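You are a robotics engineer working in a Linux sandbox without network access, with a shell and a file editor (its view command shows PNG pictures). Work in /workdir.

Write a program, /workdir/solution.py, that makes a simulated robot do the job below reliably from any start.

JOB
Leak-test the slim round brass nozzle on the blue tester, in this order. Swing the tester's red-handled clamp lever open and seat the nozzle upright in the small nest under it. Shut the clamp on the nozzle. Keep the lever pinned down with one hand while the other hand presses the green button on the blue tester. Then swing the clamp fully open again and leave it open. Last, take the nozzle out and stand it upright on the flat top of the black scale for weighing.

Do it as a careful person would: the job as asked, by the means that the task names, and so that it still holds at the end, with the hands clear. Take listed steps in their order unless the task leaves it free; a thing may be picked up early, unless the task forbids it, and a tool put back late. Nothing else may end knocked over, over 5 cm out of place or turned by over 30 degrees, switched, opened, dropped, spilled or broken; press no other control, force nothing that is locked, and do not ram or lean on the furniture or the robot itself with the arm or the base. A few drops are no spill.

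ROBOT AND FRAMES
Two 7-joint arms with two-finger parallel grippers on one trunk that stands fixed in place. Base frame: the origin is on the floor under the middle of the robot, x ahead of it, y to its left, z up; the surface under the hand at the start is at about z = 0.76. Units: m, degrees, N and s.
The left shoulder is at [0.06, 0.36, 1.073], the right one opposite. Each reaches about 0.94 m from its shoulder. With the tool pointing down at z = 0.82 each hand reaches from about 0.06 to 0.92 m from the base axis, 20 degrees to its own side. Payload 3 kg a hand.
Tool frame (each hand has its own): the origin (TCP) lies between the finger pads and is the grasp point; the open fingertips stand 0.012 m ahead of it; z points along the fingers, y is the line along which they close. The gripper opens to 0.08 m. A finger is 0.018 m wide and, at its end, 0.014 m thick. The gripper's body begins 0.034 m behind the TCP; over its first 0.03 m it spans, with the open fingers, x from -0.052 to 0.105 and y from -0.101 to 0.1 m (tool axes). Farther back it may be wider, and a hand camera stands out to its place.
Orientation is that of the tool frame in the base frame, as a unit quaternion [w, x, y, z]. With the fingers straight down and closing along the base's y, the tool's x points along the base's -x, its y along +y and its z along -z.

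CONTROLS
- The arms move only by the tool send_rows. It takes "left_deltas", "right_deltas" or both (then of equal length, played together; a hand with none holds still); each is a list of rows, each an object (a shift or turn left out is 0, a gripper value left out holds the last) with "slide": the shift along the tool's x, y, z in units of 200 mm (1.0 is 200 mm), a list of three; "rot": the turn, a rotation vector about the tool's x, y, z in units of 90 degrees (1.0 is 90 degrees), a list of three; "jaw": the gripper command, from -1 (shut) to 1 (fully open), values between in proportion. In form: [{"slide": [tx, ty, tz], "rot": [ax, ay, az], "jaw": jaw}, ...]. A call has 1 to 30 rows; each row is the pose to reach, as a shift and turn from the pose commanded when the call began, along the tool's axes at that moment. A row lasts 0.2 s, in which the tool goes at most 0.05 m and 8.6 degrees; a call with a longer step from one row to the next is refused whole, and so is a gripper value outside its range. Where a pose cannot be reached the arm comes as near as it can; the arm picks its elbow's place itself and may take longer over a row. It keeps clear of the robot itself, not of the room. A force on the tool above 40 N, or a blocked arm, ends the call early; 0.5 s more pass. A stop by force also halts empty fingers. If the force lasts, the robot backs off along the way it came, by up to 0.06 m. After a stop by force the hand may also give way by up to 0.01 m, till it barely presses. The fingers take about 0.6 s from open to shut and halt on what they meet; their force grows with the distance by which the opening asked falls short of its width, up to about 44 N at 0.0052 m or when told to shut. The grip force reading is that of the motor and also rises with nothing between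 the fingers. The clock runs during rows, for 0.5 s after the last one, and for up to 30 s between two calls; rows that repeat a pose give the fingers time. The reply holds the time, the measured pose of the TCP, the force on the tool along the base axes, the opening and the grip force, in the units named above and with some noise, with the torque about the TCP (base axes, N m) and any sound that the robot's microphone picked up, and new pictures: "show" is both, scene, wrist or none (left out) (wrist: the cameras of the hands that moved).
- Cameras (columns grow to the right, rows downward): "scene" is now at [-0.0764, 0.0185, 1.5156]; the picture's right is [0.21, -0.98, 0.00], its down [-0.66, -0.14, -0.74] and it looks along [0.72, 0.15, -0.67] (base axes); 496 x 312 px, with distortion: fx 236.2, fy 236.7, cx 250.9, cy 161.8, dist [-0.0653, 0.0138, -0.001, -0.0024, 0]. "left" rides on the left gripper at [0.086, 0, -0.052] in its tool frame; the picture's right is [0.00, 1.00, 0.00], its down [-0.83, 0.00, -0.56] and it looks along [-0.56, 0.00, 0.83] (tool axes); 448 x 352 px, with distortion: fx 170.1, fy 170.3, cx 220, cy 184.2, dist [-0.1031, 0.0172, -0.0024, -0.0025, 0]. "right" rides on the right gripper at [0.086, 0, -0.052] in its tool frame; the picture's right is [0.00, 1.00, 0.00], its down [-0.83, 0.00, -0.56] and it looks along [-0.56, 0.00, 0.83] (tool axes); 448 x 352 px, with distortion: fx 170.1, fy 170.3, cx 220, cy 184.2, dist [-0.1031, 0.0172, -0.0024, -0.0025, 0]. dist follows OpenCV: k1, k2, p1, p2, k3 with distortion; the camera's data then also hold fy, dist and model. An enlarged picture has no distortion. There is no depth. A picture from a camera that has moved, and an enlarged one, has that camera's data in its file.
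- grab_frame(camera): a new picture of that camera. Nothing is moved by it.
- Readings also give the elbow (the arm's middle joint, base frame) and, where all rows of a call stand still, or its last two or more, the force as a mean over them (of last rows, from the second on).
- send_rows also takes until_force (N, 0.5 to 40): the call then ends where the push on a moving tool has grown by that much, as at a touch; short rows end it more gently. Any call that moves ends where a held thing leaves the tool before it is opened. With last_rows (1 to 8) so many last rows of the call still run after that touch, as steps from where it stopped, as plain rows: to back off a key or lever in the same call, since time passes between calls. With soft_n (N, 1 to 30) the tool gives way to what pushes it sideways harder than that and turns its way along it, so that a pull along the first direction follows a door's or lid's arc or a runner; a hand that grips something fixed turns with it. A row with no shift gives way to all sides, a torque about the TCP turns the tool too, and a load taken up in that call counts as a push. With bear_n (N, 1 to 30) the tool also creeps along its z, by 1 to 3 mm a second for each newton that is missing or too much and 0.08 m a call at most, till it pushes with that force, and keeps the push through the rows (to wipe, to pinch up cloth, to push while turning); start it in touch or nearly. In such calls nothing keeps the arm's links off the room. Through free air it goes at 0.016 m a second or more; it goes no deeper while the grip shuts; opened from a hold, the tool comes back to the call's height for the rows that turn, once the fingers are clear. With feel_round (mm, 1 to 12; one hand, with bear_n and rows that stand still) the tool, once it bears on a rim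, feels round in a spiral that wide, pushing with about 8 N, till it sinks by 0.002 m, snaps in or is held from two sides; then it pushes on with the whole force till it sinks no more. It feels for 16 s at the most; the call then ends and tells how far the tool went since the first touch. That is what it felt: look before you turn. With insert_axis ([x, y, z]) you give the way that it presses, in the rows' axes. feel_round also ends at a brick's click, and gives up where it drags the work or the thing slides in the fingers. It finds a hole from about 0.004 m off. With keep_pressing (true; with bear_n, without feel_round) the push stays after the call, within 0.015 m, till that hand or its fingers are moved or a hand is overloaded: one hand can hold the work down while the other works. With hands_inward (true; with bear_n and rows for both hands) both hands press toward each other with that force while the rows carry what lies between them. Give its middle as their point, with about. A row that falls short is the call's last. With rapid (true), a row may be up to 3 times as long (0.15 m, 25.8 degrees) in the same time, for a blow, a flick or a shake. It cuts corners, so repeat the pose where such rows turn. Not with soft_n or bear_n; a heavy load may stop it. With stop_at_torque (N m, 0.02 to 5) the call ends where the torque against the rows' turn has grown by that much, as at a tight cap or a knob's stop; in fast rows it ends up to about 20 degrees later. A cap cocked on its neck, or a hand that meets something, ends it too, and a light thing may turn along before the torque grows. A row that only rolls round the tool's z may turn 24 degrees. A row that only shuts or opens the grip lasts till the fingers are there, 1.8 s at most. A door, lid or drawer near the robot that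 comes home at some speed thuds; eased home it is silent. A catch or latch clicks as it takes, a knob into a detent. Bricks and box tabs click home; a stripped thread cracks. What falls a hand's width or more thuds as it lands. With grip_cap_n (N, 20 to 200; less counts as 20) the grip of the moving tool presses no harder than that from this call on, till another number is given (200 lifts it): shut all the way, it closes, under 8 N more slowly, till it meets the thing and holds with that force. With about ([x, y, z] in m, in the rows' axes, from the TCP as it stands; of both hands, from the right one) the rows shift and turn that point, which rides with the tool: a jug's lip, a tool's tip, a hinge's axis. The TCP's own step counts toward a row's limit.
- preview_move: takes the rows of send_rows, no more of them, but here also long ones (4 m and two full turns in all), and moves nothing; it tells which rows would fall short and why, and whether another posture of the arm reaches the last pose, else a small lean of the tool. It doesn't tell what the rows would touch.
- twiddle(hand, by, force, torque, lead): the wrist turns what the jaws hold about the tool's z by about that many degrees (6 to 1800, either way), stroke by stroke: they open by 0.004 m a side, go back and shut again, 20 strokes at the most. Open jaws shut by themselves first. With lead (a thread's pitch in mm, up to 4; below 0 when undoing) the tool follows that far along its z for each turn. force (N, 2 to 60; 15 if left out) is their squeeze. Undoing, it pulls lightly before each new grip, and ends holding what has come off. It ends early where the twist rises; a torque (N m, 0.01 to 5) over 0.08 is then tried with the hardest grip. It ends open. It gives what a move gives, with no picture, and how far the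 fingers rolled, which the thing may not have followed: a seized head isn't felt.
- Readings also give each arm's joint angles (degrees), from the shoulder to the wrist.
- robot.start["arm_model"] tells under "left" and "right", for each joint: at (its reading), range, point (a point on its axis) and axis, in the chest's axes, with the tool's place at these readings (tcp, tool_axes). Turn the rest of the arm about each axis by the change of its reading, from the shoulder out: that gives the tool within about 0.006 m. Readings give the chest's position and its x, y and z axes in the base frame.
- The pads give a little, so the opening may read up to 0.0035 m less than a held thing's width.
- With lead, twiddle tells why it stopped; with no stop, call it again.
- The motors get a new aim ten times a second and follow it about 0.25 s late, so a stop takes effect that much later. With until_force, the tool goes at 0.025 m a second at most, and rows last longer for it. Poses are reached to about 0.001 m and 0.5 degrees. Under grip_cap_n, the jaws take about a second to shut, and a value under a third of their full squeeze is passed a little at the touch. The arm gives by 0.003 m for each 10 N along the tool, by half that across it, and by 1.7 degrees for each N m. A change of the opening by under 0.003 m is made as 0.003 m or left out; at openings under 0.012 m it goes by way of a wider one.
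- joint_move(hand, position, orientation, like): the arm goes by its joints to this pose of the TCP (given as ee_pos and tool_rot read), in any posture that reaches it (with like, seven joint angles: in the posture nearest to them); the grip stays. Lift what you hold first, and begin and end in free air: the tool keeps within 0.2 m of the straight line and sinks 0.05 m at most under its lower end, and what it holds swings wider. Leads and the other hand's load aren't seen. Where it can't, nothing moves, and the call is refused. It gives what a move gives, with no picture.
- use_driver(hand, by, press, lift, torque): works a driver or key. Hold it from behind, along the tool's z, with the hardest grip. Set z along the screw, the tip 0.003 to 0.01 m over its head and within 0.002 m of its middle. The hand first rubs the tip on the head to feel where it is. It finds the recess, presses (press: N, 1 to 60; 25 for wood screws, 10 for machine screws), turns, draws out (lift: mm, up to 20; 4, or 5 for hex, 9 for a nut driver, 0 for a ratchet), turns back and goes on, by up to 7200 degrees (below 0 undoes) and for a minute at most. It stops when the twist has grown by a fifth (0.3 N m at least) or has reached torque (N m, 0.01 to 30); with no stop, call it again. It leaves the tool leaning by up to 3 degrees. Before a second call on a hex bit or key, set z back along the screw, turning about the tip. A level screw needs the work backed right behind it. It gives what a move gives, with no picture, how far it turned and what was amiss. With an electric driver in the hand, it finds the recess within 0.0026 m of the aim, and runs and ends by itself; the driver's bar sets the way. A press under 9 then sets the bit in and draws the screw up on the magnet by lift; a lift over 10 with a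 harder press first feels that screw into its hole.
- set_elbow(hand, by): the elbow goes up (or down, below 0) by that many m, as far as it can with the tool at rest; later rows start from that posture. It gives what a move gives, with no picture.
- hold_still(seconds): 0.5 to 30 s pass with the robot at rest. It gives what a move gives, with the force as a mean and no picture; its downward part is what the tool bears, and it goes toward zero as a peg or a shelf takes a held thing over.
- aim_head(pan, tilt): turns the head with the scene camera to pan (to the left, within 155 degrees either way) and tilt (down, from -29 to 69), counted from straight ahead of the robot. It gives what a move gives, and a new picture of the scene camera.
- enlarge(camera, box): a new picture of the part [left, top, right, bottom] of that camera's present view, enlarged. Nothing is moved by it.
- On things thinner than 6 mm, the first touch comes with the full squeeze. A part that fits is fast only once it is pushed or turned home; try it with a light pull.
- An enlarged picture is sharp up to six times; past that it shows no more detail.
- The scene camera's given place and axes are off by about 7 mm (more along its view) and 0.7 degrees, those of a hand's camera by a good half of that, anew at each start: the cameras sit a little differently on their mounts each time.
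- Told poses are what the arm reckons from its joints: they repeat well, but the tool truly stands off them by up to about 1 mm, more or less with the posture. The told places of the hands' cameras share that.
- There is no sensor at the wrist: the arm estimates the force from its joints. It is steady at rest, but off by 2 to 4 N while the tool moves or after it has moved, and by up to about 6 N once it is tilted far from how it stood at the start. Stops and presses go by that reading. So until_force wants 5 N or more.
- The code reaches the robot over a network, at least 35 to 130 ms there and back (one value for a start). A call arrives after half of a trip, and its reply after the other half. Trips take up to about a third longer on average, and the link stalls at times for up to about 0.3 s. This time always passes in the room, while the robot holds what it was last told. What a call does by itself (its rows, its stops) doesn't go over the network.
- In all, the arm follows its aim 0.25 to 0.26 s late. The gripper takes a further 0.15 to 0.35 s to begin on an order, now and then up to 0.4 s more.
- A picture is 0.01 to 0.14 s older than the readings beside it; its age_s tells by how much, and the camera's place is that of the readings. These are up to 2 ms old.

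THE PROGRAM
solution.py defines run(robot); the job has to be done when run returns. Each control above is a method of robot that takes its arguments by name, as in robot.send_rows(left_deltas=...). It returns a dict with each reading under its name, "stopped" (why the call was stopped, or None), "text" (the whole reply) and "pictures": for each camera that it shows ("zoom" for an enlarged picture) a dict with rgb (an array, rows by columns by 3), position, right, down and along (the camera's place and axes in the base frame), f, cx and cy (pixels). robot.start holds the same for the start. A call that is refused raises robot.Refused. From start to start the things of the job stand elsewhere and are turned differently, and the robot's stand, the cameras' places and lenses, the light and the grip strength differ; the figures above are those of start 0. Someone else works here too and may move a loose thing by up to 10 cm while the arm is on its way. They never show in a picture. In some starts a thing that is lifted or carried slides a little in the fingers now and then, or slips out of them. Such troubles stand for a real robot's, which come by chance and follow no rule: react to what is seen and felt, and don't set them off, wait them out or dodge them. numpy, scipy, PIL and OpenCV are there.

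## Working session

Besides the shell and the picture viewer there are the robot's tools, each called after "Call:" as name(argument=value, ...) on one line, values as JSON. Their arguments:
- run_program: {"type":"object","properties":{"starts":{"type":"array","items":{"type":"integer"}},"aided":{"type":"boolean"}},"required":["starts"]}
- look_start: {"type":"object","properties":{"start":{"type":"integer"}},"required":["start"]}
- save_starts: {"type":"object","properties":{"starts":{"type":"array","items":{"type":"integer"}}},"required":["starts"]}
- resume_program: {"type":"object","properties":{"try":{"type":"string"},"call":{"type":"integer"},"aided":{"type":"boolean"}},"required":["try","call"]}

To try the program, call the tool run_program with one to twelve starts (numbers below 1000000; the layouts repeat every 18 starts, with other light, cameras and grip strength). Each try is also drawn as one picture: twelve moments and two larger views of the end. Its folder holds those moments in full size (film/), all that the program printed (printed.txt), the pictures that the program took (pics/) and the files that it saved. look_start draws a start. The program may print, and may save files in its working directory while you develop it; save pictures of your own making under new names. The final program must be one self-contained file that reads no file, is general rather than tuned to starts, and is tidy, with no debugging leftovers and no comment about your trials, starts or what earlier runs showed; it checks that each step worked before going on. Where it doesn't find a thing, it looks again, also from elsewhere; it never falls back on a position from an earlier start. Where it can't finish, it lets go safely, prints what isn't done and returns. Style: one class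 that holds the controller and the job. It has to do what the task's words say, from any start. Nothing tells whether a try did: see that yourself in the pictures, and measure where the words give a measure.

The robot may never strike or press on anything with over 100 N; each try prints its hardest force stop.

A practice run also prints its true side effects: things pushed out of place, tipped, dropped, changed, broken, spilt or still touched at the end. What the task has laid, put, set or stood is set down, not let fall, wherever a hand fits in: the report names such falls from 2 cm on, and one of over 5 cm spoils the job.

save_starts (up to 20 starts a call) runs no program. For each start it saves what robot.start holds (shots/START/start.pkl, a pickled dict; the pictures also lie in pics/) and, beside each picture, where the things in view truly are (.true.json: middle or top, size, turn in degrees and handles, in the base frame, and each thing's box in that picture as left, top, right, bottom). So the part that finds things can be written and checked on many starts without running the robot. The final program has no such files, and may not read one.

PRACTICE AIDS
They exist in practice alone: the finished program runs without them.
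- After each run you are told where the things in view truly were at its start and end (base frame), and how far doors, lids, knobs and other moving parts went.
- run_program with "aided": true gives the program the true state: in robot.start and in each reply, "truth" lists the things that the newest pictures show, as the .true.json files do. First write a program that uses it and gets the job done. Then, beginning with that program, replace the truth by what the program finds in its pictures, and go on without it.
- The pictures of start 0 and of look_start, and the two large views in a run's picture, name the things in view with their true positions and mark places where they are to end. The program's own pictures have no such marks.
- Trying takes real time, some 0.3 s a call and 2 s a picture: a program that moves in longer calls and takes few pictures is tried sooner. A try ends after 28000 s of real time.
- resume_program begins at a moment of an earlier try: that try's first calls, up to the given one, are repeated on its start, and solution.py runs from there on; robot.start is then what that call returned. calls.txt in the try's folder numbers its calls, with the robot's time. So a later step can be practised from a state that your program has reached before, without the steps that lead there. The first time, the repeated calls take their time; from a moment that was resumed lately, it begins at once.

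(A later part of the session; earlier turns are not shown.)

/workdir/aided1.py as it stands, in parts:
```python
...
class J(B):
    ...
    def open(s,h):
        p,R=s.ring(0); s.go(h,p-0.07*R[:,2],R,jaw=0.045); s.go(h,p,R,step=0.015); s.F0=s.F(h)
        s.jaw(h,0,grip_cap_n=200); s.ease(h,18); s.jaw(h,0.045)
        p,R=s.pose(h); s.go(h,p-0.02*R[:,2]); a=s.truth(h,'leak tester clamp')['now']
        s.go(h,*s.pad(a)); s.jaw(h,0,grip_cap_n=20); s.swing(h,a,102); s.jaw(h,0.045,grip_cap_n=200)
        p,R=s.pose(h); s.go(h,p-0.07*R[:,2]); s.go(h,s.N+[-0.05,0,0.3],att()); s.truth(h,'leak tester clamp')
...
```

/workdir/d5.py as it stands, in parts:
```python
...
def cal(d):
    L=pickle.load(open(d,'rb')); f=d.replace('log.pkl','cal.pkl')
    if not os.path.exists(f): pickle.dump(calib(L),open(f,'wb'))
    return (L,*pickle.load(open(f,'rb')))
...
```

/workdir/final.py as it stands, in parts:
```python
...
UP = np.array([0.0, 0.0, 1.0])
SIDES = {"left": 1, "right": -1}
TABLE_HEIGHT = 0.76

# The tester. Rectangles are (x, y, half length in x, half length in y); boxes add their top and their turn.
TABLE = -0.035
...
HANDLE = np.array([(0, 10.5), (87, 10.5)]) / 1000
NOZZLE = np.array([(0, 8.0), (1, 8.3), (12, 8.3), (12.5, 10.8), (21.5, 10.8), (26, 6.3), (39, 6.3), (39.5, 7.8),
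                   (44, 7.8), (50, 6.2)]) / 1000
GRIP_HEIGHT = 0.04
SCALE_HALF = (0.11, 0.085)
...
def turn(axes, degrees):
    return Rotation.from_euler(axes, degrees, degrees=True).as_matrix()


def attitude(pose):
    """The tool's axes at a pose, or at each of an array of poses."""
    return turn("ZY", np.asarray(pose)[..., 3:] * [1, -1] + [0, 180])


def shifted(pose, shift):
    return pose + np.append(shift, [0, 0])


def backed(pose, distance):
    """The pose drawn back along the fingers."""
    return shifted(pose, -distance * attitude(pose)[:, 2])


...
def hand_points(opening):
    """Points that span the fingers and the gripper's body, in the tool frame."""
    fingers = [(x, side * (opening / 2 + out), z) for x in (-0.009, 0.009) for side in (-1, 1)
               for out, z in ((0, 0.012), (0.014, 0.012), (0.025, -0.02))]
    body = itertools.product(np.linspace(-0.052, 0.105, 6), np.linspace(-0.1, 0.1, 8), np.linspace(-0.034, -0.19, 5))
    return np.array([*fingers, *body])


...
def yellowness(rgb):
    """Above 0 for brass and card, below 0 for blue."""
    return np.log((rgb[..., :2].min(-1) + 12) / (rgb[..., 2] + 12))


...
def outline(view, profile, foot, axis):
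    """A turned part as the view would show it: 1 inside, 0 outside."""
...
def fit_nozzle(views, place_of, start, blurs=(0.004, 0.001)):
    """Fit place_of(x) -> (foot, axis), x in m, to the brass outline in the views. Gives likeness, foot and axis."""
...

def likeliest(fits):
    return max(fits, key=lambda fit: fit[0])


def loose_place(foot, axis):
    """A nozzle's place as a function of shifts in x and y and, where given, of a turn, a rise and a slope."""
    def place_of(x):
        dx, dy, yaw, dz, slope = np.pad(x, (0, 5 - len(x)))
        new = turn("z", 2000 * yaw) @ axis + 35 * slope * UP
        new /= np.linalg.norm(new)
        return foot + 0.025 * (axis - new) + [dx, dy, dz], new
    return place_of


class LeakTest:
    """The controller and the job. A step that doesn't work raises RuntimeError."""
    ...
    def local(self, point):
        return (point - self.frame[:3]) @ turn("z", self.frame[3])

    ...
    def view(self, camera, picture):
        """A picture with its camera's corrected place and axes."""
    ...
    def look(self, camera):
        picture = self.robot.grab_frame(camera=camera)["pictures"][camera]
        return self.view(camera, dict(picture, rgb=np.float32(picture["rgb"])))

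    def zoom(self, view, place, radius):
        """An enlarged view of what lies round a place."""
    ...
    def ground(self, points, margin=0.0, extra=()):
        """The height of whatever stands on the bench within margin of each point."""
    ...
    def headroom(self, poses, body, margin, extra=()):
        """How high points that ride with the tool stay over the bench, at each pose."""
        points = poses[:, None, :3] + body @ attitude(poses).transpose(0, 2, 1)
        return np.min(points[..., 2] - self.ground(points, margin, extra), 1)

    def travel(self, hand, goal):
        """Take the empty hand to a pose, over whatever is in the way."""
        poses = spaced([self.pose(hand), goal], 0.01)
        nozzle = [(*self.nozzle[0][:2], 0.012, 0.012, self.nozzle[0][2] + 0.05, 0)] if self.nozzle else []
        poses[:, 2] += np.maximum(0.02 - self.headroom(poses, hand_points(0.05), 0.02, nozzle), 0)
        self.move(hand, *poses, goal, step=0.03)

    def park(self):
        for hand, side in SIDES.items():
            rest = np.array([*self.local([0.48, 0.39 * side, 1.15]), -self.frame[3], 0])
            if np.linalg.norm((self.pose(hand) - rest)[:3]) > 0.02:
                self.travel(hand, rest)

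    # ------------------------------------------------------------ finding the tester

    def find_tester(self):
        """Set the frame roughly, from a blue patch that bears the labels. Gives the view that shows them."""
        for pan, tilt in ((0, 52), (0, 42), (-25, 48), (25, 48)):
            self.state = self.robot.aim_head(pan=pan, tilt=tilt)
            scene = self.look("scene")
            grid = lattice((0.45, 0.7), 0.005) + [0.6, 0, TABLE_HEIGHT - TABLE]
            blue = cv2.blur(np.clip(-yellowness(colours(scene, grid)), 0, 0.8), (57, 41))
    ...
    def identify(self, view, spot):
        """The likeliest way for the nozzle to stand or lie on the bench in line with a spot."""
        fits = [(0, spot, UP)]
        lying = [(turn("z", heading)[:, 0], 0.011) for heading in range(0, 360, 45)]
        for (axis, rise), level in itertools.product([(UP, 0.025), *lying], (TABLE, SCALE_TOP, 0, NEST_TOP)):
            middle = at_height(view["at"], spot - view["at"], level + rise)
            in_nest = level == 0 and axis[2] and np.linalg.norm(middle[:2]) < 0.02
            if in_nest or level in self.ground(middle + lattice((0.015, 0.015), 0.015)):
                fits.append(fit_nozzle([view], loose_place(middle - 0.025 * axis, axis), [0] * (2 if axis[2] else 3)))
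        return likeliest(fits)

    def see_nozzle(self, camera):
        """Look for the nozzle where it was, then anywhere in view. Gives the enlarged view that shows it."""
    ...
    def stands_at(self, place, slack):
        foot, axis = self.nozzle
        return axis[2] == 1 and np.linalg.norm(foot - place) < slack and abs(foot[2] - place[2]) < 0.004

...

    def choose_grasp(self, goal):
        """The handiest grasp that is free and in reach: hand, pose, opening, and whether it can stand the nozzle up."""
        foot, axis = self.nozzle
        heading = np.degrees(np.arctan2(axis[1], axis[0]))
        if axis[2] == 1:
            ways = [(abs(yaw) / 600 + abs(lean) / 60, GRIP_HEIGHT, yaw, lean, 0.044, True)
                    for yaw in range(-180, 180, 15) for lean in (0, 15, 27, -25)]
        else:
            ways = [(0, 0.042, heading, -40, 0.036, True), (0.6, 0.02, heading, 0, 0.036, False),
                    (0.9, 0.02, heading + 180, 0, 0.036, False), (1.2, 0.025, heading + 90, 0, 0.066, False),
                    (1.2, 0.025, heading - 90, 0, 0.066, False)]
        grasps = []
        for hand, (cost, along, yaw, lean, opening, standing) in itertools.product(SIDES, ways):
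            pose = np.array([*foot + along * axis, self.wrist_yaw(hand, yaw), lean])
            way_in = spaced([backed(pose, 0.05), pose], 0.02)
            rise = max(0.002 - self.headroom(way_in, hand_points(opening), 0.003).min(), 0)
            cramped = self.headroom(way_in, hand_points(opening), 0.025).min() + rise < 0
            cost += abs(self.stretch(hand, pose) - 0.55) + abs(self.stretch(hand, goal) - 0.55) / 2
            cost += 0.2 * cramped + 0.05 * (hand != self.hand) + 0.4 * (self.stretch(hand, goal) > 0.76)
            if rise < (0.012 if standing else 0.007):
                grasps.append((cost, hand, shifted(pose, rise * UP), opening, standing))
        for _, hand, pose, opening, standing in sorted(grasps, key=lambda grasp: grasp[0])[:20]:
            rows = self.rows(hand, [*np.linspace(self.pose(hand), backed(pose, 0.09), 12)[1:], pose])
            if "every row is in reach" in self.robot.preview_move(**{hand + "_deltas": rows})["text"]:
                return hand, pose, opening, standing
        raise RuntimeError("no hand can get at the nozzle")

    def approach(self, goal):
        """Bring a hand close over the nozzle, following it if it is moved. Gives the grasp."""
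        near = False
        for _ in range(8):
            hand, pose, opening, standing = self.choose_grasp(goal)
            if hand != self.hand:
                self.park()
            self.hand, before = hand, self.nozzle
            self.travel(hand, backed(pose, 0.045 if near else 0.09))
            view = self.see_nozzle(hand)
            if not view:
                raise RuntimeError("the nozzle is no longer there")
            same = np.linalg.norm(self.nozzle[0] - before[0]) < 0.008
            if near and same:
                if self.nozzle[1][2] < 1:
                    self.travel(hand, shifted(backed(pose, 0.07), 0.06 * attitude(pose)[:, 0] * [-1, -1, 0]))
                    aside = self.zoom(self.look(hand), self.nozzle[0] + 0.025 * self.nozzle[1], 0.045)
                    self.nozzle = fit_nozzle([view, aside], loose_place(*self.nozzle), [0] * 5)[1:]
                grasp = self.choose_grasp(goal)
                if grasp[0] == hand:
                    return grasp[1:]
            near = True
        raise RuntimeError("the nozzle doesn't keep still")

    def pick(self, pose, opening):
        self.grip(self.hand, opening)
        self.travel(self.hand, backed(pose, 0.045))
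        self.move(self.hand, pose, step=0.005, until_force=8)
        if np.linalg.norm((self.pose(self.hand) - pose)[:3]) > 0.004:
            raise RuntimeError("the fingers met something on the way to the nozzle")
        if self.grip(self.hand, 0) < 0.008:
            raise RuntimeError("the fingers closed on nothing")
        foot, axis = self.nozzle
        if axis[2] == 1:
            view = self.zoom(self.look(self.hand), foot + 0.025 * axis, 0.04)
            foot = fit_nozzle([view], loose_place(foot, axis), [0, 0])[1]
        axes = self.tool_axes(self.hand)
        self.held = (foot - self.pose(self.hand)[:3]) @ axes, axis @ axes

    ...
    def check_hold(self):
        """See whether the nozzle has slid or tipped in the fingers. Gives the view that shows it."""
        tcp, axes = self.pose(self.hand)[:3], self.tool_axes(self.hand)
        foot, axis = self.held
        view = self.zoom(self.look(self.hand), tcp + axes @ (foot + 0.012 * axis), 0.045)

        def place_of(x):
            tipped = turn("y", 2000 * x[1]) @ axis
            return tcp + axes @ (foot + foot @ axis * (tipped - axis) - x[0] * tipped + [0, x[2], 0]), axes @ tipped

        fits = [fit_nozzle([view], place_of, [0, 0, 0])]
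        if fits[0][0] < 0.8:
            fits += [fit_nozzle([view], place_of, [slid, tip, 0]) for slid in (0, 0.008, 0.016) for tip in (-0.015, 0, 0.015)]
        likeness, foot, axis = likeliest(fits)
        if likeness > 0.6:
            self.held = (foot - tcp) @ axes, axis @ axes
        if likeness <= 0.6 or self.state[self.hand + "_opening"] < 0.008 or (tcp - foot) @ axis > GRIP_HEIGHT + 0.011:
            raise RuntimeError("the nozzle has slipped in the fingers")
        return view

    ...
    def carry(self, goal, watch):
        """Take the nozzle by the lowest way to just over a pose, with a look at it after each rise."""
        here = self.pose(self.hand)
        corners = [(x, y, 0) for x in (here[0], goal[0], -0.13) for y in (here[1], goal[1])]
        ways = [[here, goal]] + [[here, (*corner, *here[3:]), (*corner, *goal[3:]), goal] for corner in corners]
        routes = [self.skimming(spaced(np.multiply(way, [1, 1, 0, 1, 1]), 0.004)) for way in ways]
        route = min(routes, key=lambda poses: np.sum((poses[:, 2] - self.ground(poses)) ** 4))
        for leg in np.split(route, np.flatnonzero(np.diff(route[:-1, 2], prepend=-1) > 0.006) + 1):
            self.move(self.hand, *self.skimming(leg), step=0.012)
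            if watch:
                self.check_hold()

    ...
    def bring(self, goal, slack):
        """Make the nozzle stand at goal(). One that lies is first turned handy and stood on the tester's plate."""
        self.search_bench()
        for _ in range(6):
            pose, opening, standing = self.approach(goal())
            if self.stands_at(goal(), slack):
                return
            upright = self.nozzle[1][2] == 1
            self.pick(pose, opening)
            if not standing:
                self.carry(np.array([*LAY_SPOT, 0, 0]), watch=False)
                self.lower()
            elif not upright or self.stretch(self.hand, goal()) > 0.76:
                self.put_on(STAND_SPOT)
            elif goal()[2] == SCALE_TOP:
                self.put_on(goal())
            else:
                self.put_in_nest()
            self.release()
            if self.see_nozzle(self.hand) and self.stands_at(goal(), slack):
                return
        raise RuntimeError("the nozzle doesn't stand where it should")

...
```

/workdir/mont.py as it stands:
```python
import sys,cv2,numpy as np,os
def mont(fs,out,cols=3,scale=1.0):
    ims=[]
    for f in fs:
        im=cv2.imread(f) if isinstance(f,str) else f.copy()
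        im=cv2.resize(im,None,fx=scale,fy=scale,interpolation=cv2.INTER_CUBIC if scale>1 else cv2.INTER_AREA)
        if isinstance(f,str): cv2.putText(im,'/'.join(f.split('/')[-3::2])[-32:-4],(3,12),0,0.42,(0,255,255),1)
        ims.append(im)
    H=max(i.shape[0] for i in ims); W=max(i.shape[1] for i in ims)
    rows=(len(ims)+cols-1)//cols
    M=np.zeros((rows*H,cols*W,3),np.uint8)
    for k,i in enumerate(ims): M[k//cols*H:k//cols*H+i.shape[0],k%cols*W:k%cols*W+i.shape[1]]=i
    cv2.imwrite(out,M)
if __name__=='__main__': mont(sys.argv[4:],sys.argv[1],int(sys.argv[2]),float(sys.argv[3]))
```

View /workdir/pics/a.png

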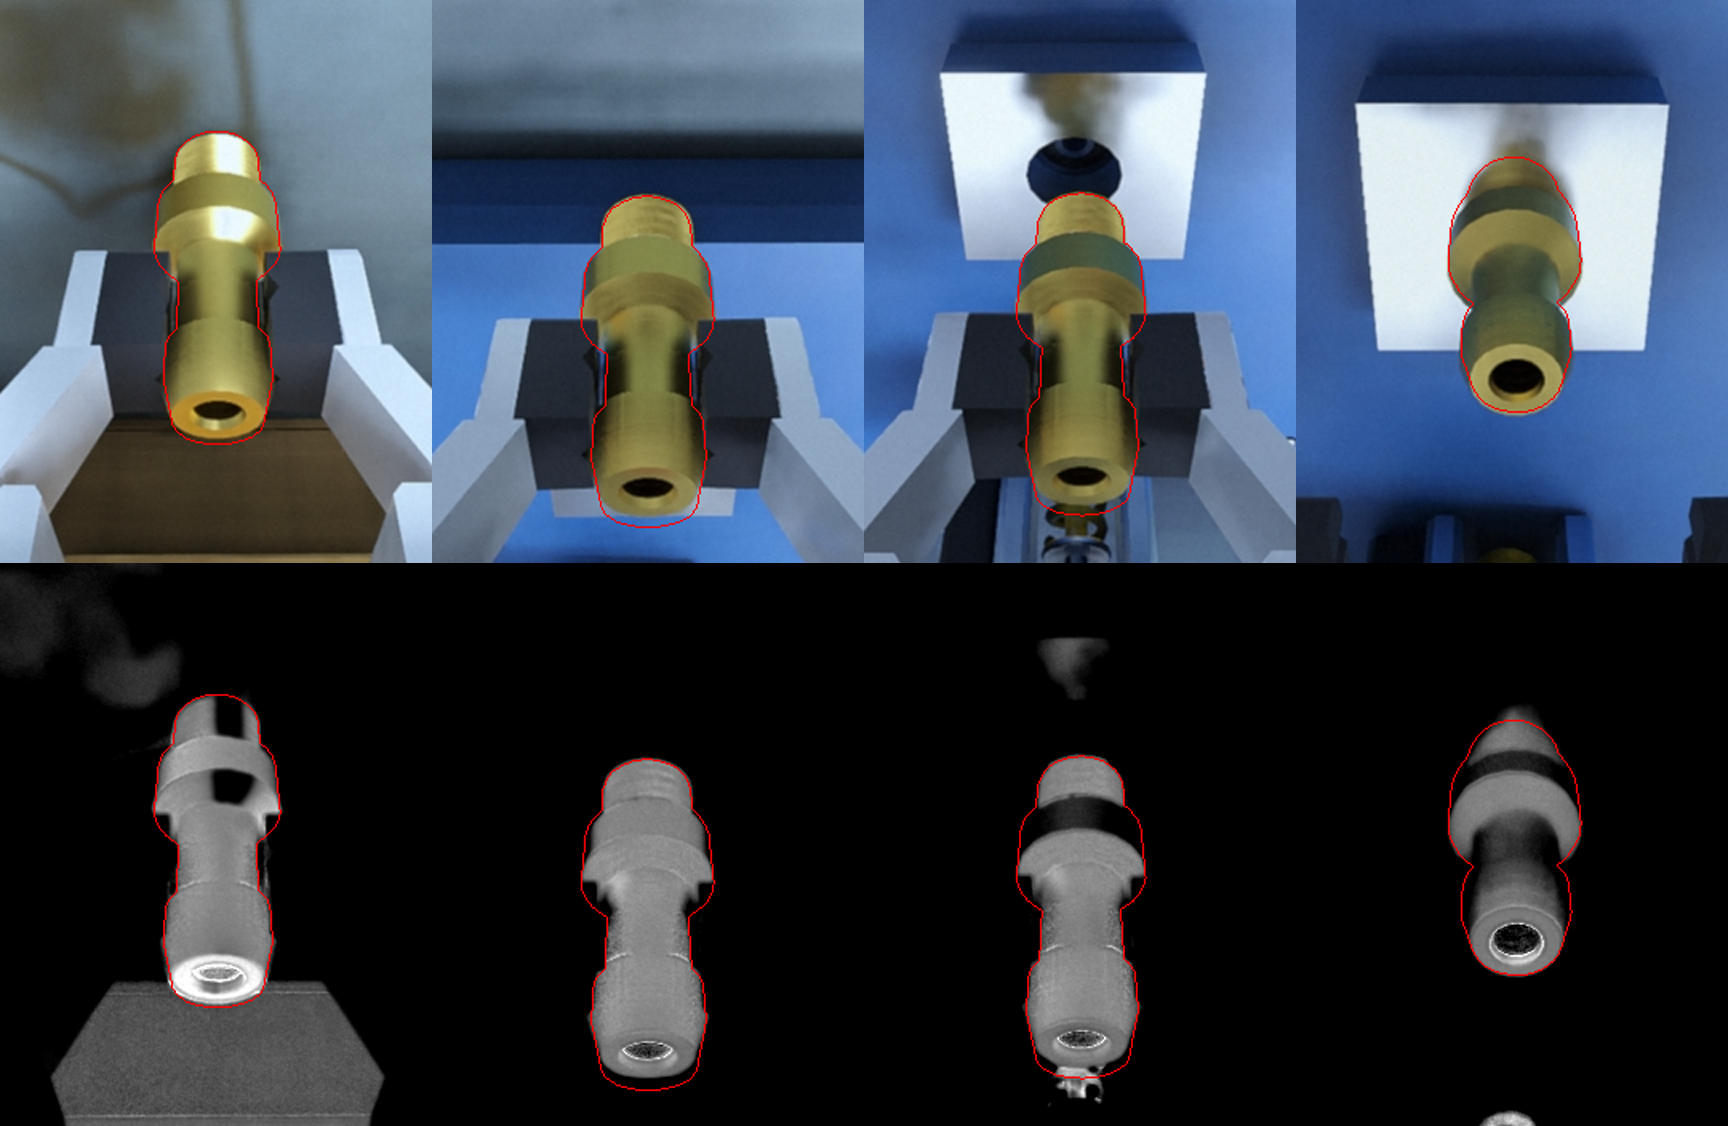

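```bash
cd /workdir && python - <<'E'
s=open('final.py').read()
s=s.replace("np.log((rgb[..., :2].min(-1) + 12) / (rgb[..., 2] + 12))","np.log((np.minimum(1.5 * rgb[..., 0], rgb[..., 1]) + 12) / (rgb[..., 2] + 12))")
open('final.py','w').write(s)
E
cat > d10.py <<'E'
import d5,pickle,glob
from d3 import S
import final as F
from final import *
D=[]
for k,d in enumerate(sorted(glob.glob('runs/010*/log.pkl')+glob.glob('runs/009*/log.pkl'))):
    L,s,N=d5.cal(d)
    for tag,c,p,tr,st in L:
        if 'zoom' in c and tag in('low','pre','weigh','hover'):
            t=[t for t in tr if t['name']=='brass nozzle'][0]; T=np.array(t['centre'])-[0,0,0.025]
            v=s.view(c[:-4],p); f0=s.frame.T@(T-s.origin); f0[2]=T[2]-N[2]
            b=np.clip(yellowness(v['rgb'])/0.55,0,1); sc=v['lens'][0,0]/np.linalg.norm(f0-v['at'])
            D.append([v,f0,(b-cv2.GaussianBlur(b,(0,0),0.001*sc+1))/sc**2])
def prof(q): return np.array([(0,q[0]),(1.5,q[1]),(q[2],q[1]),(q[2],q[3]),(q[4],q[3]),(q[5],q[6]),(q[7],q[6]),(q[7],q[8]),(q[9],q[8]),(q[10],q[11])])/1000
q=np.array([7.8,8.3,12.3,10.8,21.5,26,6.3,39,7.8,44,50,6.2])
for it in range(4):
    F.NOZZLE=prof(q); l=[]
    for e in D: a,e[1],_=fit_nozzle([e[0]],loose_place(e[1],UP),[0,0]); l.append(a)
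    print(np.mean(l),np.min(l))
    q=minimize(lambda q:-sum(np.vdot(outline(v,prof(q),f,UP),E) for v,f,E in D)*1e6,q,method='Nelder-Mead',options=dict(initial_simplex=np.vstack([q,q+np.eye(12)*0.6]),maxfev=600)).x; print(q.round(1))
E
python d10.py
```

```text
0.8836289802018333 0.749194324016571
[ 8.4  8.3 14.  11.  21.7 22.3  6.5 40.1  7.9 44.9 50.   6.2]
0.8955490185933954 0.7665818333625793
[ 8.4  8.3 14.  11.  21.7 22.9  6.5 40.1  7.9 44.9 50.   6.2]
0.8957344644209918 0.7664860486984253
[ 8.4  8.3 14.  11.  21.7 22.9  6.5 40.1  7.9 44.9 50.   6.2]
0.8957686231416815 0.7664071321487427
[ 8.4  8.3 14.2 11.  21.7 22.9  6.5 40.1  7.9 44.9 50.   6.2]
```

```bash
cd /workdir && cat > ed.py <<'E'
def edit(pairs,f='final.py'):
    s=open(f).read()
    for a,b in pairs:
        assert s.count(a)==1,(s.count(a),a)
        s=s.replace(a,b)
    open(f,'w').write(s)
def swap(start,end,new,f='final.py'):
    s=open(f).read(); assert s.count(start)==1,start; i=s.index(start); j=s.index(end,i+1); open(f,'w').write(s[:i]+new+s[j:])
E
python - <<'E'
from ed import *
swap("NOZZLE = np.array","GRIP_HEIGHT =","""NOZZLE = np.array([(0, 8.3), (13, 8.3), (13, 11), (21.5, 11), (25, 6.5), (40, 6.5), (40, 7.9), (45, 7.9), (50, 6.2)]) / 1000
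""")
swap("    def park(self):","    # ------------------------------------------------------------ finding the tester",'''    def park(self):
        """Take both hands up and out of the head camera's way, with the arms in their usual posture."""
        for hand, side in SIDES.items():
            rest = [0.48, 0.39 * side, 1.15]
            if np.linalg.norm(np.subtract(self.state[hand + "_ee_pos"], rest)) > 0.02:
                self.travel(hand, np.array([*self.local(rest), -self.frame[3], 0]))
                self.state = self.robot.joint_move(hand=hand, position=rest, orientation=[0, 0, 1, 0], like=REST_JOINTS)

''')
edit([("TABLE_HEIGHT = 0.76\n","TABLE_HEIGHT = 0.76\nREST_JOINTS = [0, -25, 0, 132, 0, 72, 0]\n"),
("def likeliest(fits):",'''def bore_contrast(view, foot):
    """How clearly a dark bore shows in the top of a nozzle that stands there, from 0 to 1."""
    bore, top = (outline(view, np.array([(0.049, r), (0.049, r)]), foot, UP) for r in (0.003, 0.006))
    inner, outer = (np.vdot(mask, view["rgb"][..., 0]) / (mask.sum() + 1) for mask in (bore, top - bore))
    return max(outer - inner, 0) / (outer + 10)


def likeliest(fits):'''),
("""                fits.append(fit_nozzle([view], loose_place(middle - 0.025 * axis, axis), [0] * (2 if axis[2] else 3)))
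""","""                fit = fit_nozzle([view], loose_place(middle - 0.025 * axis, axis), [0] * (2 if axis[2] else 3))
                fits.append((fit[0] + axis[2] * 0.2 * (bore_contrast(view, fit[1]) - 0.2), *fit[1:]))
"""),
("""    def choose_grasp(self, goal):
        \"\"\"The handiest grasp that is free and in reach: hand, pose, opening, and whether it can stand the nozzle up.\"\"\"
        foot, axis = self.nozzle
""","""    def choose_grasp(self, goal, foot, axis):
        \"\"\"The handiest grasp that is free and in reach: hand, pose, opening, and whether it can stand the nozzle up.\"\"\"
"""),
("np.split(route, np.flatnonzero(np.diff(route[:-1, 2], prepend=-1) > 0.006) + 1)","np.split(route, np.flatnonzero(np.diff(self.ground(route[:-1], 0.018), prepend=-1) > 0) + 1)"),
])
swap("    def approach(self, goal):","    def pick(self",'''    def approach(self, goal):
        """Bring a hand close over the nozzle and see how it stands or lies, following it if it is moved."""
        for height in (0.09, *[0.045] * 6):
            before = self.nozzle[0] + 0.025 * self.nozzle[1]
            hand, pose, _, _ = self.choose_grasp(goal, before - (0.011 + 0.014 * self.nozzle[1][2]) * UP, UP)
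            if hand != self.hand:
                self.park()
            self.hand, hover = hand, backed(pose, height)
            self.travel(hand, hover)
            view = self.see_nozzle(hand)
            if not view:
                raise RuntimeError("the nozzle is no longer there")
            if height < 0.09 and np.linalg.norm(self.nozzle[0] + 0.025 * self.nozzle[1] - before) < 0.015:
                break
        if self.nozzle[1][2] < 1:
            asides = np.array([shifted(hover, attitude(hover) @ [0, y, -0.015]) for y in (-0.07, 0.07)])
            self.travel(hand, asides[np.argmax(self.headroom(asides, hand_points(0.05), 0.02))])
            views = [view, self.zoom(self.look(hand), before, 0.045)]
            self.nozzle = fit_nozzle(views, loose_place(*self.nozzle), [0] * 5, (0.006, 0.003, 0.001))[1:]

''')
edit([("""            pose, opening, standing = self.approach(goal())
            if self.stands_at(goal(), slack):
                return
            upright = self.nozzle[1][2] == 1
            self.pick(pose, opening)
""","""            self.approach(goal())
            if self.stands_at(goal(), slack):
                return
            upright = self.nozzle[1][2] == 1
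            hand, pose, opening, standing = self.choose_grasp(goal(), *self.nozzle)
            self.pick(hand, pose, opening)
"""),
("""    def pick(self, pose, opening):
""","""    def pick(self, hand, pose, opening):
        self.use(hand)
"""),
("""            if hand != self.hand:
                self.park()
            self.hand, hover = hand, backed(pose, height)
""","""            hover = backed(pose, height)
            self.use(hand)
"""),
("    def approach(self, goal):",'''    def use(self, hand):
        if hand != self.hand:
            self.park()
        self.hand = hand

    def approach(self, goal):'''),
])
swap("        def place_of(x):\n            tipped","        if likeness > 0.6:",'''        def place_of(x):
            slid, across, tip = np.pad(x, (0, 3 - len(x)))
            tipped = turn("y", 2000 * tip) @ axis
            return tcp + axes @ (foot + foot @ axis * (tipped - axis) - slid * tipped + [0, across, 0]), axes @ tipped

        plain = likeliest(fit_nozzle([view], place_of, [slid, 0]) for slid in (0, 0.008, 0.016))
        tilted = likeliest(fit_nozzle([view], place_of, [0, 0, tip]) for tip in (-0.015, 0, 0.015))
        likeness, foot, axis = tilted if tilted[0] > plain[0] + 0.04 else plain
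''')
E
cat final.py dev.py > solution.py
cat > tc.sh <<'E'
# tc.sh RUN : compact trace
for d in runs/$1*; do echo == $d; grep -E '^(!|<check|<hole|<lower|<pick|<approach|<survey|    FEEL|    preview)' $d/trace.txt | cut -c1-${2:-170}; done
E
```

```text
(no output)
```

Call:
run_program(starts=[0,4,17], aided=true)

```text
start 0: the program ran to its end; ended at 349 s after 216 calls; force stops 0; side effects: none; picture: runs/012_start0/film.png
truly, at the start (base frame, m): leak tester clamp middle [0.582, -0.05, 0.868], turned to -0.0 degrees (shut 0.0, open 100.0); brass nozzle middle [0.396, -0.266, 0.785], turned 7.0 degrees; leak tester nest top [0.585, -0.05, 0.795], turned -90.0 degrees; leak test start button middle [0.565, -0.185, 0.808], slid to -0.0 (shut 0.0, open 0.005); parts scale pan top [0.579, 0.18, 0.778], turned -90.0 degrees; full carton left flap middle [0.422, -0.357, 0.844], turned to 258.0 degrees (shut 0.0, open 240.0); full carton back flap middle [0.596, -0.458, 0.84], turned to 260.0 degrees (shut 0.0, open 240.0)
truly, at the end (base frame, m): leak tester clamp middle [0.704, -0.05, 0.968], turned to 100.0 degrees (shut 0.0, open 100.0); brass nozzle middle [0.581, 0.182, 0.803], turned 97.0 degrees; leak tester nest top [0.585, -0.05, 0.795], turned -90.0 degrees; leak test start button middle [0.565, -0.185, 0.808], slid to -0.0 (shut 0.0, open 0.005); parts scale pan top [0.579, 0.18, 0.778], turned -90.0 degrees; full carton left flap middle [0.422, -0.357, 0.844], turned to 258.0 degrees (shut 0.0, open 240.0); full carton back flap middle [0.596, -0.458, 0.84], turned to 260.0 degrees (shut 0.0, open 240.0); full carton right flap middle [0.422, -0.559, 0.844], turned to 258.0 degrees (shut 0.0, open 240.0);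 full carton middle [0.422, -0.458, 0.822], turned -90.0 degrees; brass fitting middle [0.493, -0.39, 0.788], turned -48.0 degrees; brass fitting middle [0.457, -0.39, 0.788], turned -85.0 degrees; brass fitting middle [0.493, -0.424, 0.788], turned -75.0 degrees; brass fitting middle [0.457, -0.424, 0.788], turned -52.0 degrees; brass fitting middle [0.529, -0.39, 0.788], turned -71.0 degrees; brass fitting middle [0.422, -0.39, 0.788], turned -62.0 degrees; brass fitting middle [0.529, -0.424, 0.788], turned -38.0 degrees
truly, parts that move: leak tester clamp turns from 0 (shut) to 100 (open) degrees: -0 at the start, -0 to 100 on the way, 100 at the end; leak test start button slides from 0 (shut) to 5 (open) mm: -0 at the start, -0 to 4.2 on the way, -0 at the end; full carton left flap turns from 0 (shut) to 240 (open) degrees: 258 at the start, 258 to 258 on the way, 258 at the end; full carton back flap turns from 0 (shut) to 240 (open) degrees: 260 at the start, 260 to 260 on the way, 260 at the end; full carton right flap turns from 0 (shut) to 240 (open) degrees: 258 at the start, 258 to 258 on the way, 258 at the end; left drawer selector turns from -50 (shut) to 50 (open) degrees: 0 at the start, 0 to 0 on the way, 0 at the end; right drawer selector turns from -50 (shut) to 50 (open) degrees: 0 at the start, 0 to 0 on the way, 0 at the end; index table button slides from 0 (shut) to 5 (open) mm: -0 at the start, -0 to -0 on the way, -0 at the end
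The tester shows PASS.
Done: the nozzle is tested and stands on the scale, and the clamp is open.
t 348.8 calls 216

start 4: the program ran to its end; ended at 440 s after 318 calls; force stops 2, the hardest at 40 N; side effects: none; picture: runs/012_start4/film.png
truly, at the start (base frame, m): leak tester clamp middle [0.632, -0.1, 0.868], turned to -0.0 degrees (shut 0.0, open 100.0); brass nozzle middle [0.422, -0.318, 0.785], turned -114.0 degrees; leak tester nest top [0.635, -0.1, 0.795], turned -90.0 degrees; leak test start button middle [0.615, -0.235, 0.808], slid to -0.0 (shut 0.0, open 0.005); parts scale pan top [0.52, 0.13, 0.778], turned -90.0 degrees; parts scale middle [0.502, 0.13, 0.769], turned -90.0 degrees; full carton left flap middle [0.472, -0.407, 0.844], turned to 258.0 degrees (shut 0.0, open 240.0); parts scale tare button middle [0.416, 0.075, 0.779], slid to -0.0 (shut 0.0, open 0.002)
truly, at the end (base frame, m): leak tester clamp middle [0.754, -0.1, 0.968], turned to 100.0 degrees (shut 0.0, open 100.0); brass nozzle middle [0.428, -0.454, 0.828], turned 8.0 degrees; leak tester nest top [0.635, -0.1, 0.795], turned -90.0 degrees; leak test start button middle [0.615, -0.235, 0.808], slid to -0.0 (shut 0.0, open 0.005); parts scale pan top [0.52, 0.13, 0.778], turned -90.0 degrees; full carton left flap middle [0.472, -0.407, 0.844], turned to 258.0 degrees (shut 0.0, open 240.0); full carton middle [0.472, -0.508, 0.822], turned -90.0 degrees; brass fitting middle [0.472, -0.44, 0.788], turned -62.0 degrees; brass fitting middle [0.507, -0.44, 0.788], turned -85.0 degrees; brass fitting middle [0.436, -0.44, 0.788], turned -39.0 degrees; full carton back flap middle [0.646, -0.508, 0.84], turned to 260.0 degrees (shut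 0.0, open 240.0); brass fitting middle [0.543, -0.44, 0.788], turned -48.0 degrees; brass fitting middle [0.472, -0.474, 0.788], turned -89.0 degrees; brass fitting middle [0.507, -0.474, 0.788], turned -52.0 degrees; brass fitting middle [0.401, -0.44, 0.788], turned -76.0 degrees; brass fitting middle [0.436, -0.474, 0.788], turned -66.0 degrees
truly, parts that move: leak tester clamp turns from 0 (shut) to 100 (open) degrees: -0 at the start, -0 to 100 on the way, 100 at the end; leak test start button slides from 0 (shut) to 5 (open) mm: -0 at the start, -0 to 4.2 on the way, -0 at the end; full carton left flap turns from 0 (shut) to 240 (open) degrees: 258 at the start, 258 to 258 on the way, 258 at the end; parts scale tare button slides from 0 (shut) to 2 (open) mm: -0 at the start, -0 to -0 on the way, -0 at the end; full carton back flap turns from 0 (shut) to 240 (open) degrees: 260 at the start, 260 to 260 on the way, 260 at the end; left drawer selector turns from -50 (shut) to 50 (open) degrees: 0 at the start, 0 to 0 on the way, 0 at the end; right drawer selector turns from -50 (shut) to 50 (open) degrees: 0 at the start, 0 to 0 on the way, 0 at the end; index table button slides from 0 (shut) to 5 (open) mm: -0 at the start, -0 to -0 on the way, -0 at the end
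Mishap: the left arm stopped: stopped in row 23 (left hand): the force on the tool passed its limit at 40 N (the readings are from after the stop); the commanded pose is now the measured one
The tester shows PASS.
Mishap: the left arm stopped: stopped in row 24 (left hand): the force on the tool passed its limit at 40 N (the readings are from after the stop); the commanded pose is now the measured one
Mishap: no hand can get at the nozzle
Mishap: no hand can get at the nozzle
Mishap: no hand can get at the nozzle
Mishap: no hand can get at the nozzle
Mishap: no hand can get at the nozzle
Mishap: no hand can get at the nozzle
Mishap: no hand can get at the nozzle
Mishap: no hand can get at the nozzle
Not done: stand the nozzle on the scale
t 428.0 calls 318

start 17: the program ran to its end; ended at 414 s after 324 calls; force stops 0; side effects: none; picture: runs/012_start17/film.png
truly, at the start (base frame, m): leak tester clamp middle [0.632, -0.1, 0.868], turned to -0.0 degrees (shut 0.0, open 100.0); brass nozzle middle [0.412, -0.096, 0.785], turned -19.0 degrees; leak tester nest top [0.635, -0.1, 0.795], turned -90.0 degrees; leak test start button middle [0.615, -0.235, 0.808], slid to -0.0 (shut 0.0, open 0.005); parts scale pan top [0.625, 0.13, 0.778], turned -90.0 degrees; full carton left flap middle [0.472, -0.407, 0.844], turned to 258.0 degrees (shut 0.0, open 240.0)
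truly, at the end (base frame, m): leak tester clamp middle [0.754, -0.1, 0.968], turned to 100.0 degrees (shut 0.0, open 100.0); brass nozzle middle [0.445, -0.475, 0.826], turned -79.0 degrees; leak tester nest top [0.635, -0.1, 0.795], turned -90.0 degrees; leak test start button middle [0.615, -0.235, 0.808], slid to -0.0 (shut 0.0, open 0.005); parts scale pan top [0.625, 0.13, 0.778], turned -90.0 degrees; full carton left flap middle [0.472, -0.407, 0.844], turned to 258.0 degrees (shut 0.0, open 240.0); full carton middle [0.472, -0.508, 0.822], turned -90.0 degrees; brass fitting middle [0.472, -0.44, 0.788], turned -62.0 degrees; brass fitting middle [0.508, -0.44, 0.788], turned -85.0 degrees; brass fitting middle [0.436, -0.44, 0.788], turned -39.0 degrees; full carton back flap middle [0.646, -0.508, 0.84], turned to 260.0 degrees (shut 0.0, open 240.0); brass fitting middle [0.543, -0.44, 0.788], turned -48.0 degrees; brass fitting middle [0.472, -0.474, 0.788], turned -89.0 degrees; brass fitting middle [0.508, -0.474, 0.788], turned -52.0 degrees; brass fitting middle [0.401, -0.44, 0.788], turned -76.0 degrees; brass fitting middle [0.436, -0.474, 0.788], turned -66.0 degrees
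truly, parts that move: leak tester clamp turns from 0 (shut) to 100 (open) degrees: -0 at the start, -0 to 100 on the way, 100 at the end; leak test start button slides from 0 (shut) to 5 (open) mm: -0 at the start, -0 to 4.3 on the way, -0 at the end; full carton left flap turns from 0 (shut) to 240 (open) degrees: 258 at the start, 258 to 258 on the way, 258 at the end; full carton back flap turns from 0 (shut) to 240 (open) degrees: 260 at the start, 260 to 260 on the way, 260 at the end; full carton right flap turns from 0 (shut) to 240 (open) degrees: 258 at the start, 258 to 258 on the way, 258 at the end; full carton front flap turns from 0 (shut) to 240 (open) degrees: 260 at the start, 260 to 260 on the way, 260 at the end; left drawer selector turns from -50 (shut) to 50 (open) degrees: 0 at the start, 0 to 0 on the way, 0 at the end; right drawer selector turns from -50 (shut) to 50 (open) degrees: 0 at the start, 0 to 0 on the way, 0 at the end
The tester shows PASS.
Mishap: no hand can get at the nozzle
Mishap: the nozzle is no longer there
Mishap: no hand can get at the nozzle
Mishap: no hand can get at the nozzle
Mishap: no hand can get at the nozzle
Mishap: no hand can get at the nozzle
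Mishap: no hand can get at the nozzle
Mishap: no hand can get at the nozzle
Not done: stand the nozzle on the scale
t 399.7 calls 324
```

```bash
cd /workdir && for s in 4 17; do echo == $s; sed -n '/^>weigh_nozzle/,$p' runs/012_start$s/trace.txt | grep -v -E '^    pic|<identify|<choose' | head -32 | cut -c1-200; done; grep -B3 -A1 'passed its' runs/012_start4/trace.txt | grep -v '^!' | cut -c1-150
```

```text
== 4
>weigh_nozzle () call195
>search_bench () call195
<see_nozzle view ([-0.0133, 0.0015, 0.011] [0.9904, -0.138, 0.0]) TRUE [('[-0.0006, 0.0003, 0.0252]', 0)]
<search (-0.167 -0.5 0.11 0.085 -0.017 -90) -0.322
>approach ([-0.167, -0.518, -0.017]) call199
    201 r t 361.3 [11.2, -1.3, 130.6] [-0.1, 0.1] F [-0.8, 0.3, 0.5] op 0.0 21.1 J [14, 26, 11, 106, -7, 49, 28]  
<see_nozzle view ([-0.0011, 0.0004, -0.0] [0.0, 0.0, 1.0]) TRUE [('[-0.0006, 0.0003, 0.0252]', 0)]
    205 r t 366.8 [-1.7, 0.5, 85.4] [-0.1, 0.1] F [0.4, 1.4, 0.1] op 0.0 20.9 J [14, 28, 10, 110, -7, 42, 29]  
<see_nozzle view ([-0.0013, 0.001, -0.0] [0.0, 0.0, 1.0]) TRUE [('[-0.0006, 0.0003, 0.0252]', 0)]
<approach None ([-0.0013, 0.001, -0.0] [0.0, 0.0, 1.0]) TRUE [('[-0.0006, 0.0003, 0.0252]', 0)]
>pick (right [-0.0013, 0.001, 0.04, 0.0, 0.0] 0.044) call208
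    209 r t 369.7 [-1.7, 0.5, 85.4] [-0.1, 0.1] F [0.5, 1.4, -0.1] op 0.0439 0.1 J [14, 28, 10, 110, -7, 42, 29]  
    210 r t 371.1 [-0.9, 0.6, 84.3] [0.4, -0.2] F [-0.5, 2.1, 0.1] op 0.0439 0.0 J [15, 29, 10, 109, -7, 43, 29]  
    211 r t 374.1 [-1.2, 1.1, 40.8] [-0.1, 0.0] F [-0.4, 1.7, 0.9] op 0.0439 0.0 J [16, 33, 9, 109, -8, 38, 30]  
    212 r t 375.5 [-1.1, 1.1, 40.8] [-0.1, 0.0] F [-0.3, 1.9, 1.0] op 0.0149 26.1 J [16, 33, 9, 109, -8, 38, 30]  
<pick ([0.0004, 0.0011, 0.0408] [-0.0, -0.002, -1.0]) foot [-0.0015, 0.0021, -0.0] TRUE [('[-0.0006, 0.0013, 0.0252]', 0)]
>put_on ([-0.167, -0.518, -0.017]) call214
>carry ([-0.1666, -0.5191, 0.0238, 0.0, 0.0002]) call214
    215 r t 377.4 [-1.7, 1.1, 63.1] [-0.1, 0.0] F [-0.2, 1.7, -1.3] op 0.0149 27.3 J [15, 31, 10, 109, -8, 41, 30]  
<check_hold ([0.0004, 0.0011, 0.0405] [-0.0, -0.002, -1.0]) foot [-0.0021, 0.0021, 0.0226] TRUE [('[-0.0016, 0.0013, 0.0472]', 0)]
    218 r t 381.4 [-0.9, -102.3, 68.3] [-0.1, -0.0] F [0.9, 1.7, -1.5] op 0.0149 27.4 J [7, 25, 9, 118, -6, 37, 19]  
<check_hold ([0.0004, 0.0009, 0.0409] [-0.0, -0.002, -1.0]) foot [-0.0014, -0.101, 0.0274] TRUE [('[-0.0003, -0.1017, 0.0532]', 0)]
    221 r t 388.0 [-1.6, -293.8, 147.9] [-0.1, 0.0] F [0.2, 1.5, 0.1] op 0.0149 27.4 J [-8, 14, 5, 121, -2, 45, -2]  
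<check_hold ([0.0004, 0.0011, 0.041] [-0.0, -0.002, -1.0]) foot [-0.0021, -0.2928, 0.1069] TRUE [('[-0.0008, -0.2937, 0.1322]', 0)]
    224 r t 395.3 [-131.4, -519.1, 146.5] [-0.1, 0.1] F [-0.6, 1.5, 0.0] op 0.0149 27.1 J [-25, 5, -5, 134, 1, 41, -31]  
    225 r t 397.1 [-166.1, -518.9, 147.1] [-0.1, -0.0] F [1.1, 1.9, 0.4] op 0.0149 27.1 J [-26, 0, -6, 140, 0, 40, -32]  
<check_hold ([0.0004, 0.0011, 0.0405] [-0.0, -0.002, -1.0]) foot [-0.1666, -0.5178, 0.1066] TRUE [('[-0.1652, -0.5191, 0.1312]', 0)]
>carry ([-0.2056, -0.3841, 0.0235, 0.0, 0.0002]) call228
    229 r t 399.4 [-166.1, -518.9, 147.1] [-0.1, -0.0] F [1.0, 1.8, 0.3] op 0.0149 26.8 J [-26, 0, -6, 140, 0, 40, -32]  
    230 r t 403.0 [-206.5, -384.1, 146.5] [-0.1, 0.0] F [-0.7, 0.3, 0.7] op 0.0149 27.2 J [-20, -15, 1, 157, 0, 38, -19]  
>lower () call230
    231 r t 409.6 [-205.9, -384.3, 86.3] [-0.1, 0.0] F [-0.4, 1.4, 1.0] op 0.0149 26.9 J [-20, -5, 1, 158, 0, 26, -18]  
== 17
>weigh_nozzle () call171
>search_bench () call171
<see_nozzle view ([-0.0113, 0.0015, 0.011] [0.993, -0.1185, 0.0]) TRUE [('[-0.0004, 0.0001, 0.0246]', 0)]
<search (-0.158 -0.5 0.11 0.085 -0.017 -90) -0.319
>approach ([-0.158, -0.518, -0.017]) call175
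    177 r t 306.1 [13.0, -0.6, 130.4] [-0.0, 0.0] F [0.0, -0.3, -0.2] op 0.0 21.7 J [14, 26, 11, 105, -6, 49, 28]  
<see_nozzle view ([-0.0076, 0.0008, 0.012] [0.0, 0.0, 1.0]) TRUE [('[-0.0004, 0.0001, 0.0246]', 0)]
    181 r t 311.6 [-7.6, 0.6, 96.9] [-0.0, 0.0] F [-0.4, 0.6, 2.2] op 0.0 21.4 J [15, 26, 11, 110, -7, 44, 29]  
<see_nozzle view ([0.0002, 0.0006, -0.0] [0.0, 0.0, 1.0]) TRUE [('[-0.0004, 0.0001, 0.0246]', 0)]
<approach None ([0.0002, 0.0006, -0.0] [0.0, 0.0, 1.0]) TRUE [('[-0.0004, 0.0001, 0.0246]', 0)]
>pick (right [0.0002, 0.0006, 0.04, 0.0, 0.0] 0.044) call184
    185 r t 314.8 [-7.5, 0.4, 96.9] [-0.0, -0.0] F [0.2, 0.2, 0.5] op 0.0439 0.0 J [14, 26, 11, 111, -6, 44, 29]  
    186 r t 316.2 [-0.5, 0.6, 84.8] [-0.0, 0.0] F [0.5, -0.4, -0.3] op 0.0439 0.0 J [15, 28, 10, 109, -7, 43, 29]  
    187 r t 319.2 [0.2, 1.2, 40.2] [-0.0, 0.0] F [0.3, -1.0, 0.3] op 0.0439 0.1 J [16, 34, 9, 108, -8, 39, 30]  
    188 r t 320.6 [0.2, 1.2, 40.3] [-0.0, 0.0] F [0.3, -0.8, 0.5] op 0.015 29.0 J [16, 34, 9, 108, -8, 39, 30]  
<pick ([-0.001, 0.0007, 0.0403] [-0.0, -0.002, -1.0]) foot [0.0013, 0.0018, -0.0] TRUE [('[-0.0004, 0.0011, 0.0246]', 0)]
>put_on ([-0.158, -0.518, -0.017]) call190
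>carry ([-0.159, -0.5187, 0.0233, 0.0, 0.0001]) call190
    191 r t 322.5 [0.9, 1.1, 63.0] [-0.0, 0.0] F [-0.8, -0.2, -0.3] op 0.015 29.1 J [15, 31, 10, 109, -8, 41, 30]  
<check_hold ([-0.001, 0.0003, 0.0409] [-0.0, -0.002, -1.0]) foot [0.002, 0.0013, 0.0221] TRUE [('[-0.0004, 0.0011, 0.0476]', 0)]
    194 r t 326.5 [0.1, -102.9, 68.2] [0.1, -0.1] F [0.1, 0.2, -0.4] op 0.015 29.2 J [7, 25, 9, 117, -6, 38, 19]  
<check_hold ([-0.001, 0.0002, 0.0406] [-0.0, -0.002, -1.0]) foot [0.0011, -0.1025, 0.0276] TRUE [('[-0.0012, -0.1029, 0.0526]', 0)]
    197 r t 333.1 [0.3, -294.3, 147.6] [0.1, -0.1] F [0.3, -1.2, -0.5] op 0.015 28.7 J [-8, 14, 5, 120, -2, 46, -2]  
<check_hold ([-0.001, 0.0008, 0.0407] [-0.0, -0.002, -1.0]) foot [0.0013, -0.2936, 0.1069] TRUE [('[-0.0009, -0.2939, 0.1316]', 0)]
    200 r t 340.3 [-135.3, -518.9, 145.4] [0.1, 0.1] F [-0.2, -0.5, -1.4] op 0.015 29.2 J [-26, 4, -5, 134, 1, 41, -31]  
    201 r t 341.9 [-158.9, -518.2, 147.1] [0.1, 0.1] F [0.6, 0.1, -0.8] op 0.015 29.3 J [-26, 1, -6, 138, 0, 41, -32]  
<check_hold ([-0.001, 0.0005, 0.041] [-0.0, -0.002, -1.0]) foot [-0.1578, -0.5176, 0.1061] TRUE [('[-0.1595, -0.5181, 0.1316]', 0)]
>carry ([-0.21, -0.3805, 0.024, 0.0, 0.0001]) call204
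    205 r t 344.2 [-158.9, -518.0, 146.6] [0.1, 0.1] F [1.2, 0.4, -0.3] op 0.015 29.1 J [-26, 1, -6, 138, 0, 40, -32]  
    206 r t 348.0 [-209.3, -381.2, 146.9] [-0.0, 0.1] F [-0.4, -0.2, 0.0] op 0.015 28.8 J [-19, -16, 1, 157, 1, 38, -19]  
>lower () call206
    207 r t 354.6 [-209.5, -381.0, 87.4] [-0.0, 0.1] F [0.5, 0.0, 1.3] op 0.015 28.9 J [-20, -6, 1, 159, 0, 26, -18]  
    47 l t 83.4 [-80.9, -0.3, 194.8] [-0.2, -1.1] F [-1.0, -1.2, 0.5] op 0.0449 0.1 J [28, 28, 18, 93, -9, 62, 48]  
    48 l t 85.6 [-81.5, 0.2, 134.0] [-0.2, -1.1] F [-1.8, -0.1, 0.9] op 0.0449 0.0 J [28, 32, 17, 96, -10, 55, 49]  
    49 l t 88.1 [-81.6, 0.7, 133.8] [0.5, -1.1] F [-2.4, -0.2, 1.1] op 0.0208 16.3 J [28, 32, 17, 96, -10, 54, 49]  
    50 l t 93.2 [141.4, 1.4, 257.2] [0.6, 40.6] F [-3.7, 4.4, -0.7] op 0.0211 16.3 J [35, 45, 1, 66, -37, 40, 58] stopped in row 23 (left hand): the f
>let_go () call50
--
    175 l t 311.2 [-81.4, -0.7, 194.9] [-0.1, -1.3] F [-0.9, -1.9, 0.8] op 0.0449 0.0 J [27, 28, 19, 93, -9, 62, 48]  
    176 l t 313.4 [-80.7, 0.9, 134.3] [-0.1, -0.8] F [-1.0, -1.6, -0.4] op 0.0449 0.1 J [28, 32, 18, 96, -11, 54, 49]  
    177 l t 315.7 [-80.7, 0.7, 134.2] [-0.1, -0.8] F [-1.5, -1.3, -0.3] op 0.0208 16.3 J [28, 32, 18, 96, -11, 54, 49]  
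    178 l t 320.9 [140.2, 1.4, 260.9] [0.5, 40.8] F [-4.6, 2.9, -8.8] op 0.0208 16.2 J [35, 44, 1, 67, -38, 40, 58] stopped in row 24 (left hand): the
>let_go () call178
```

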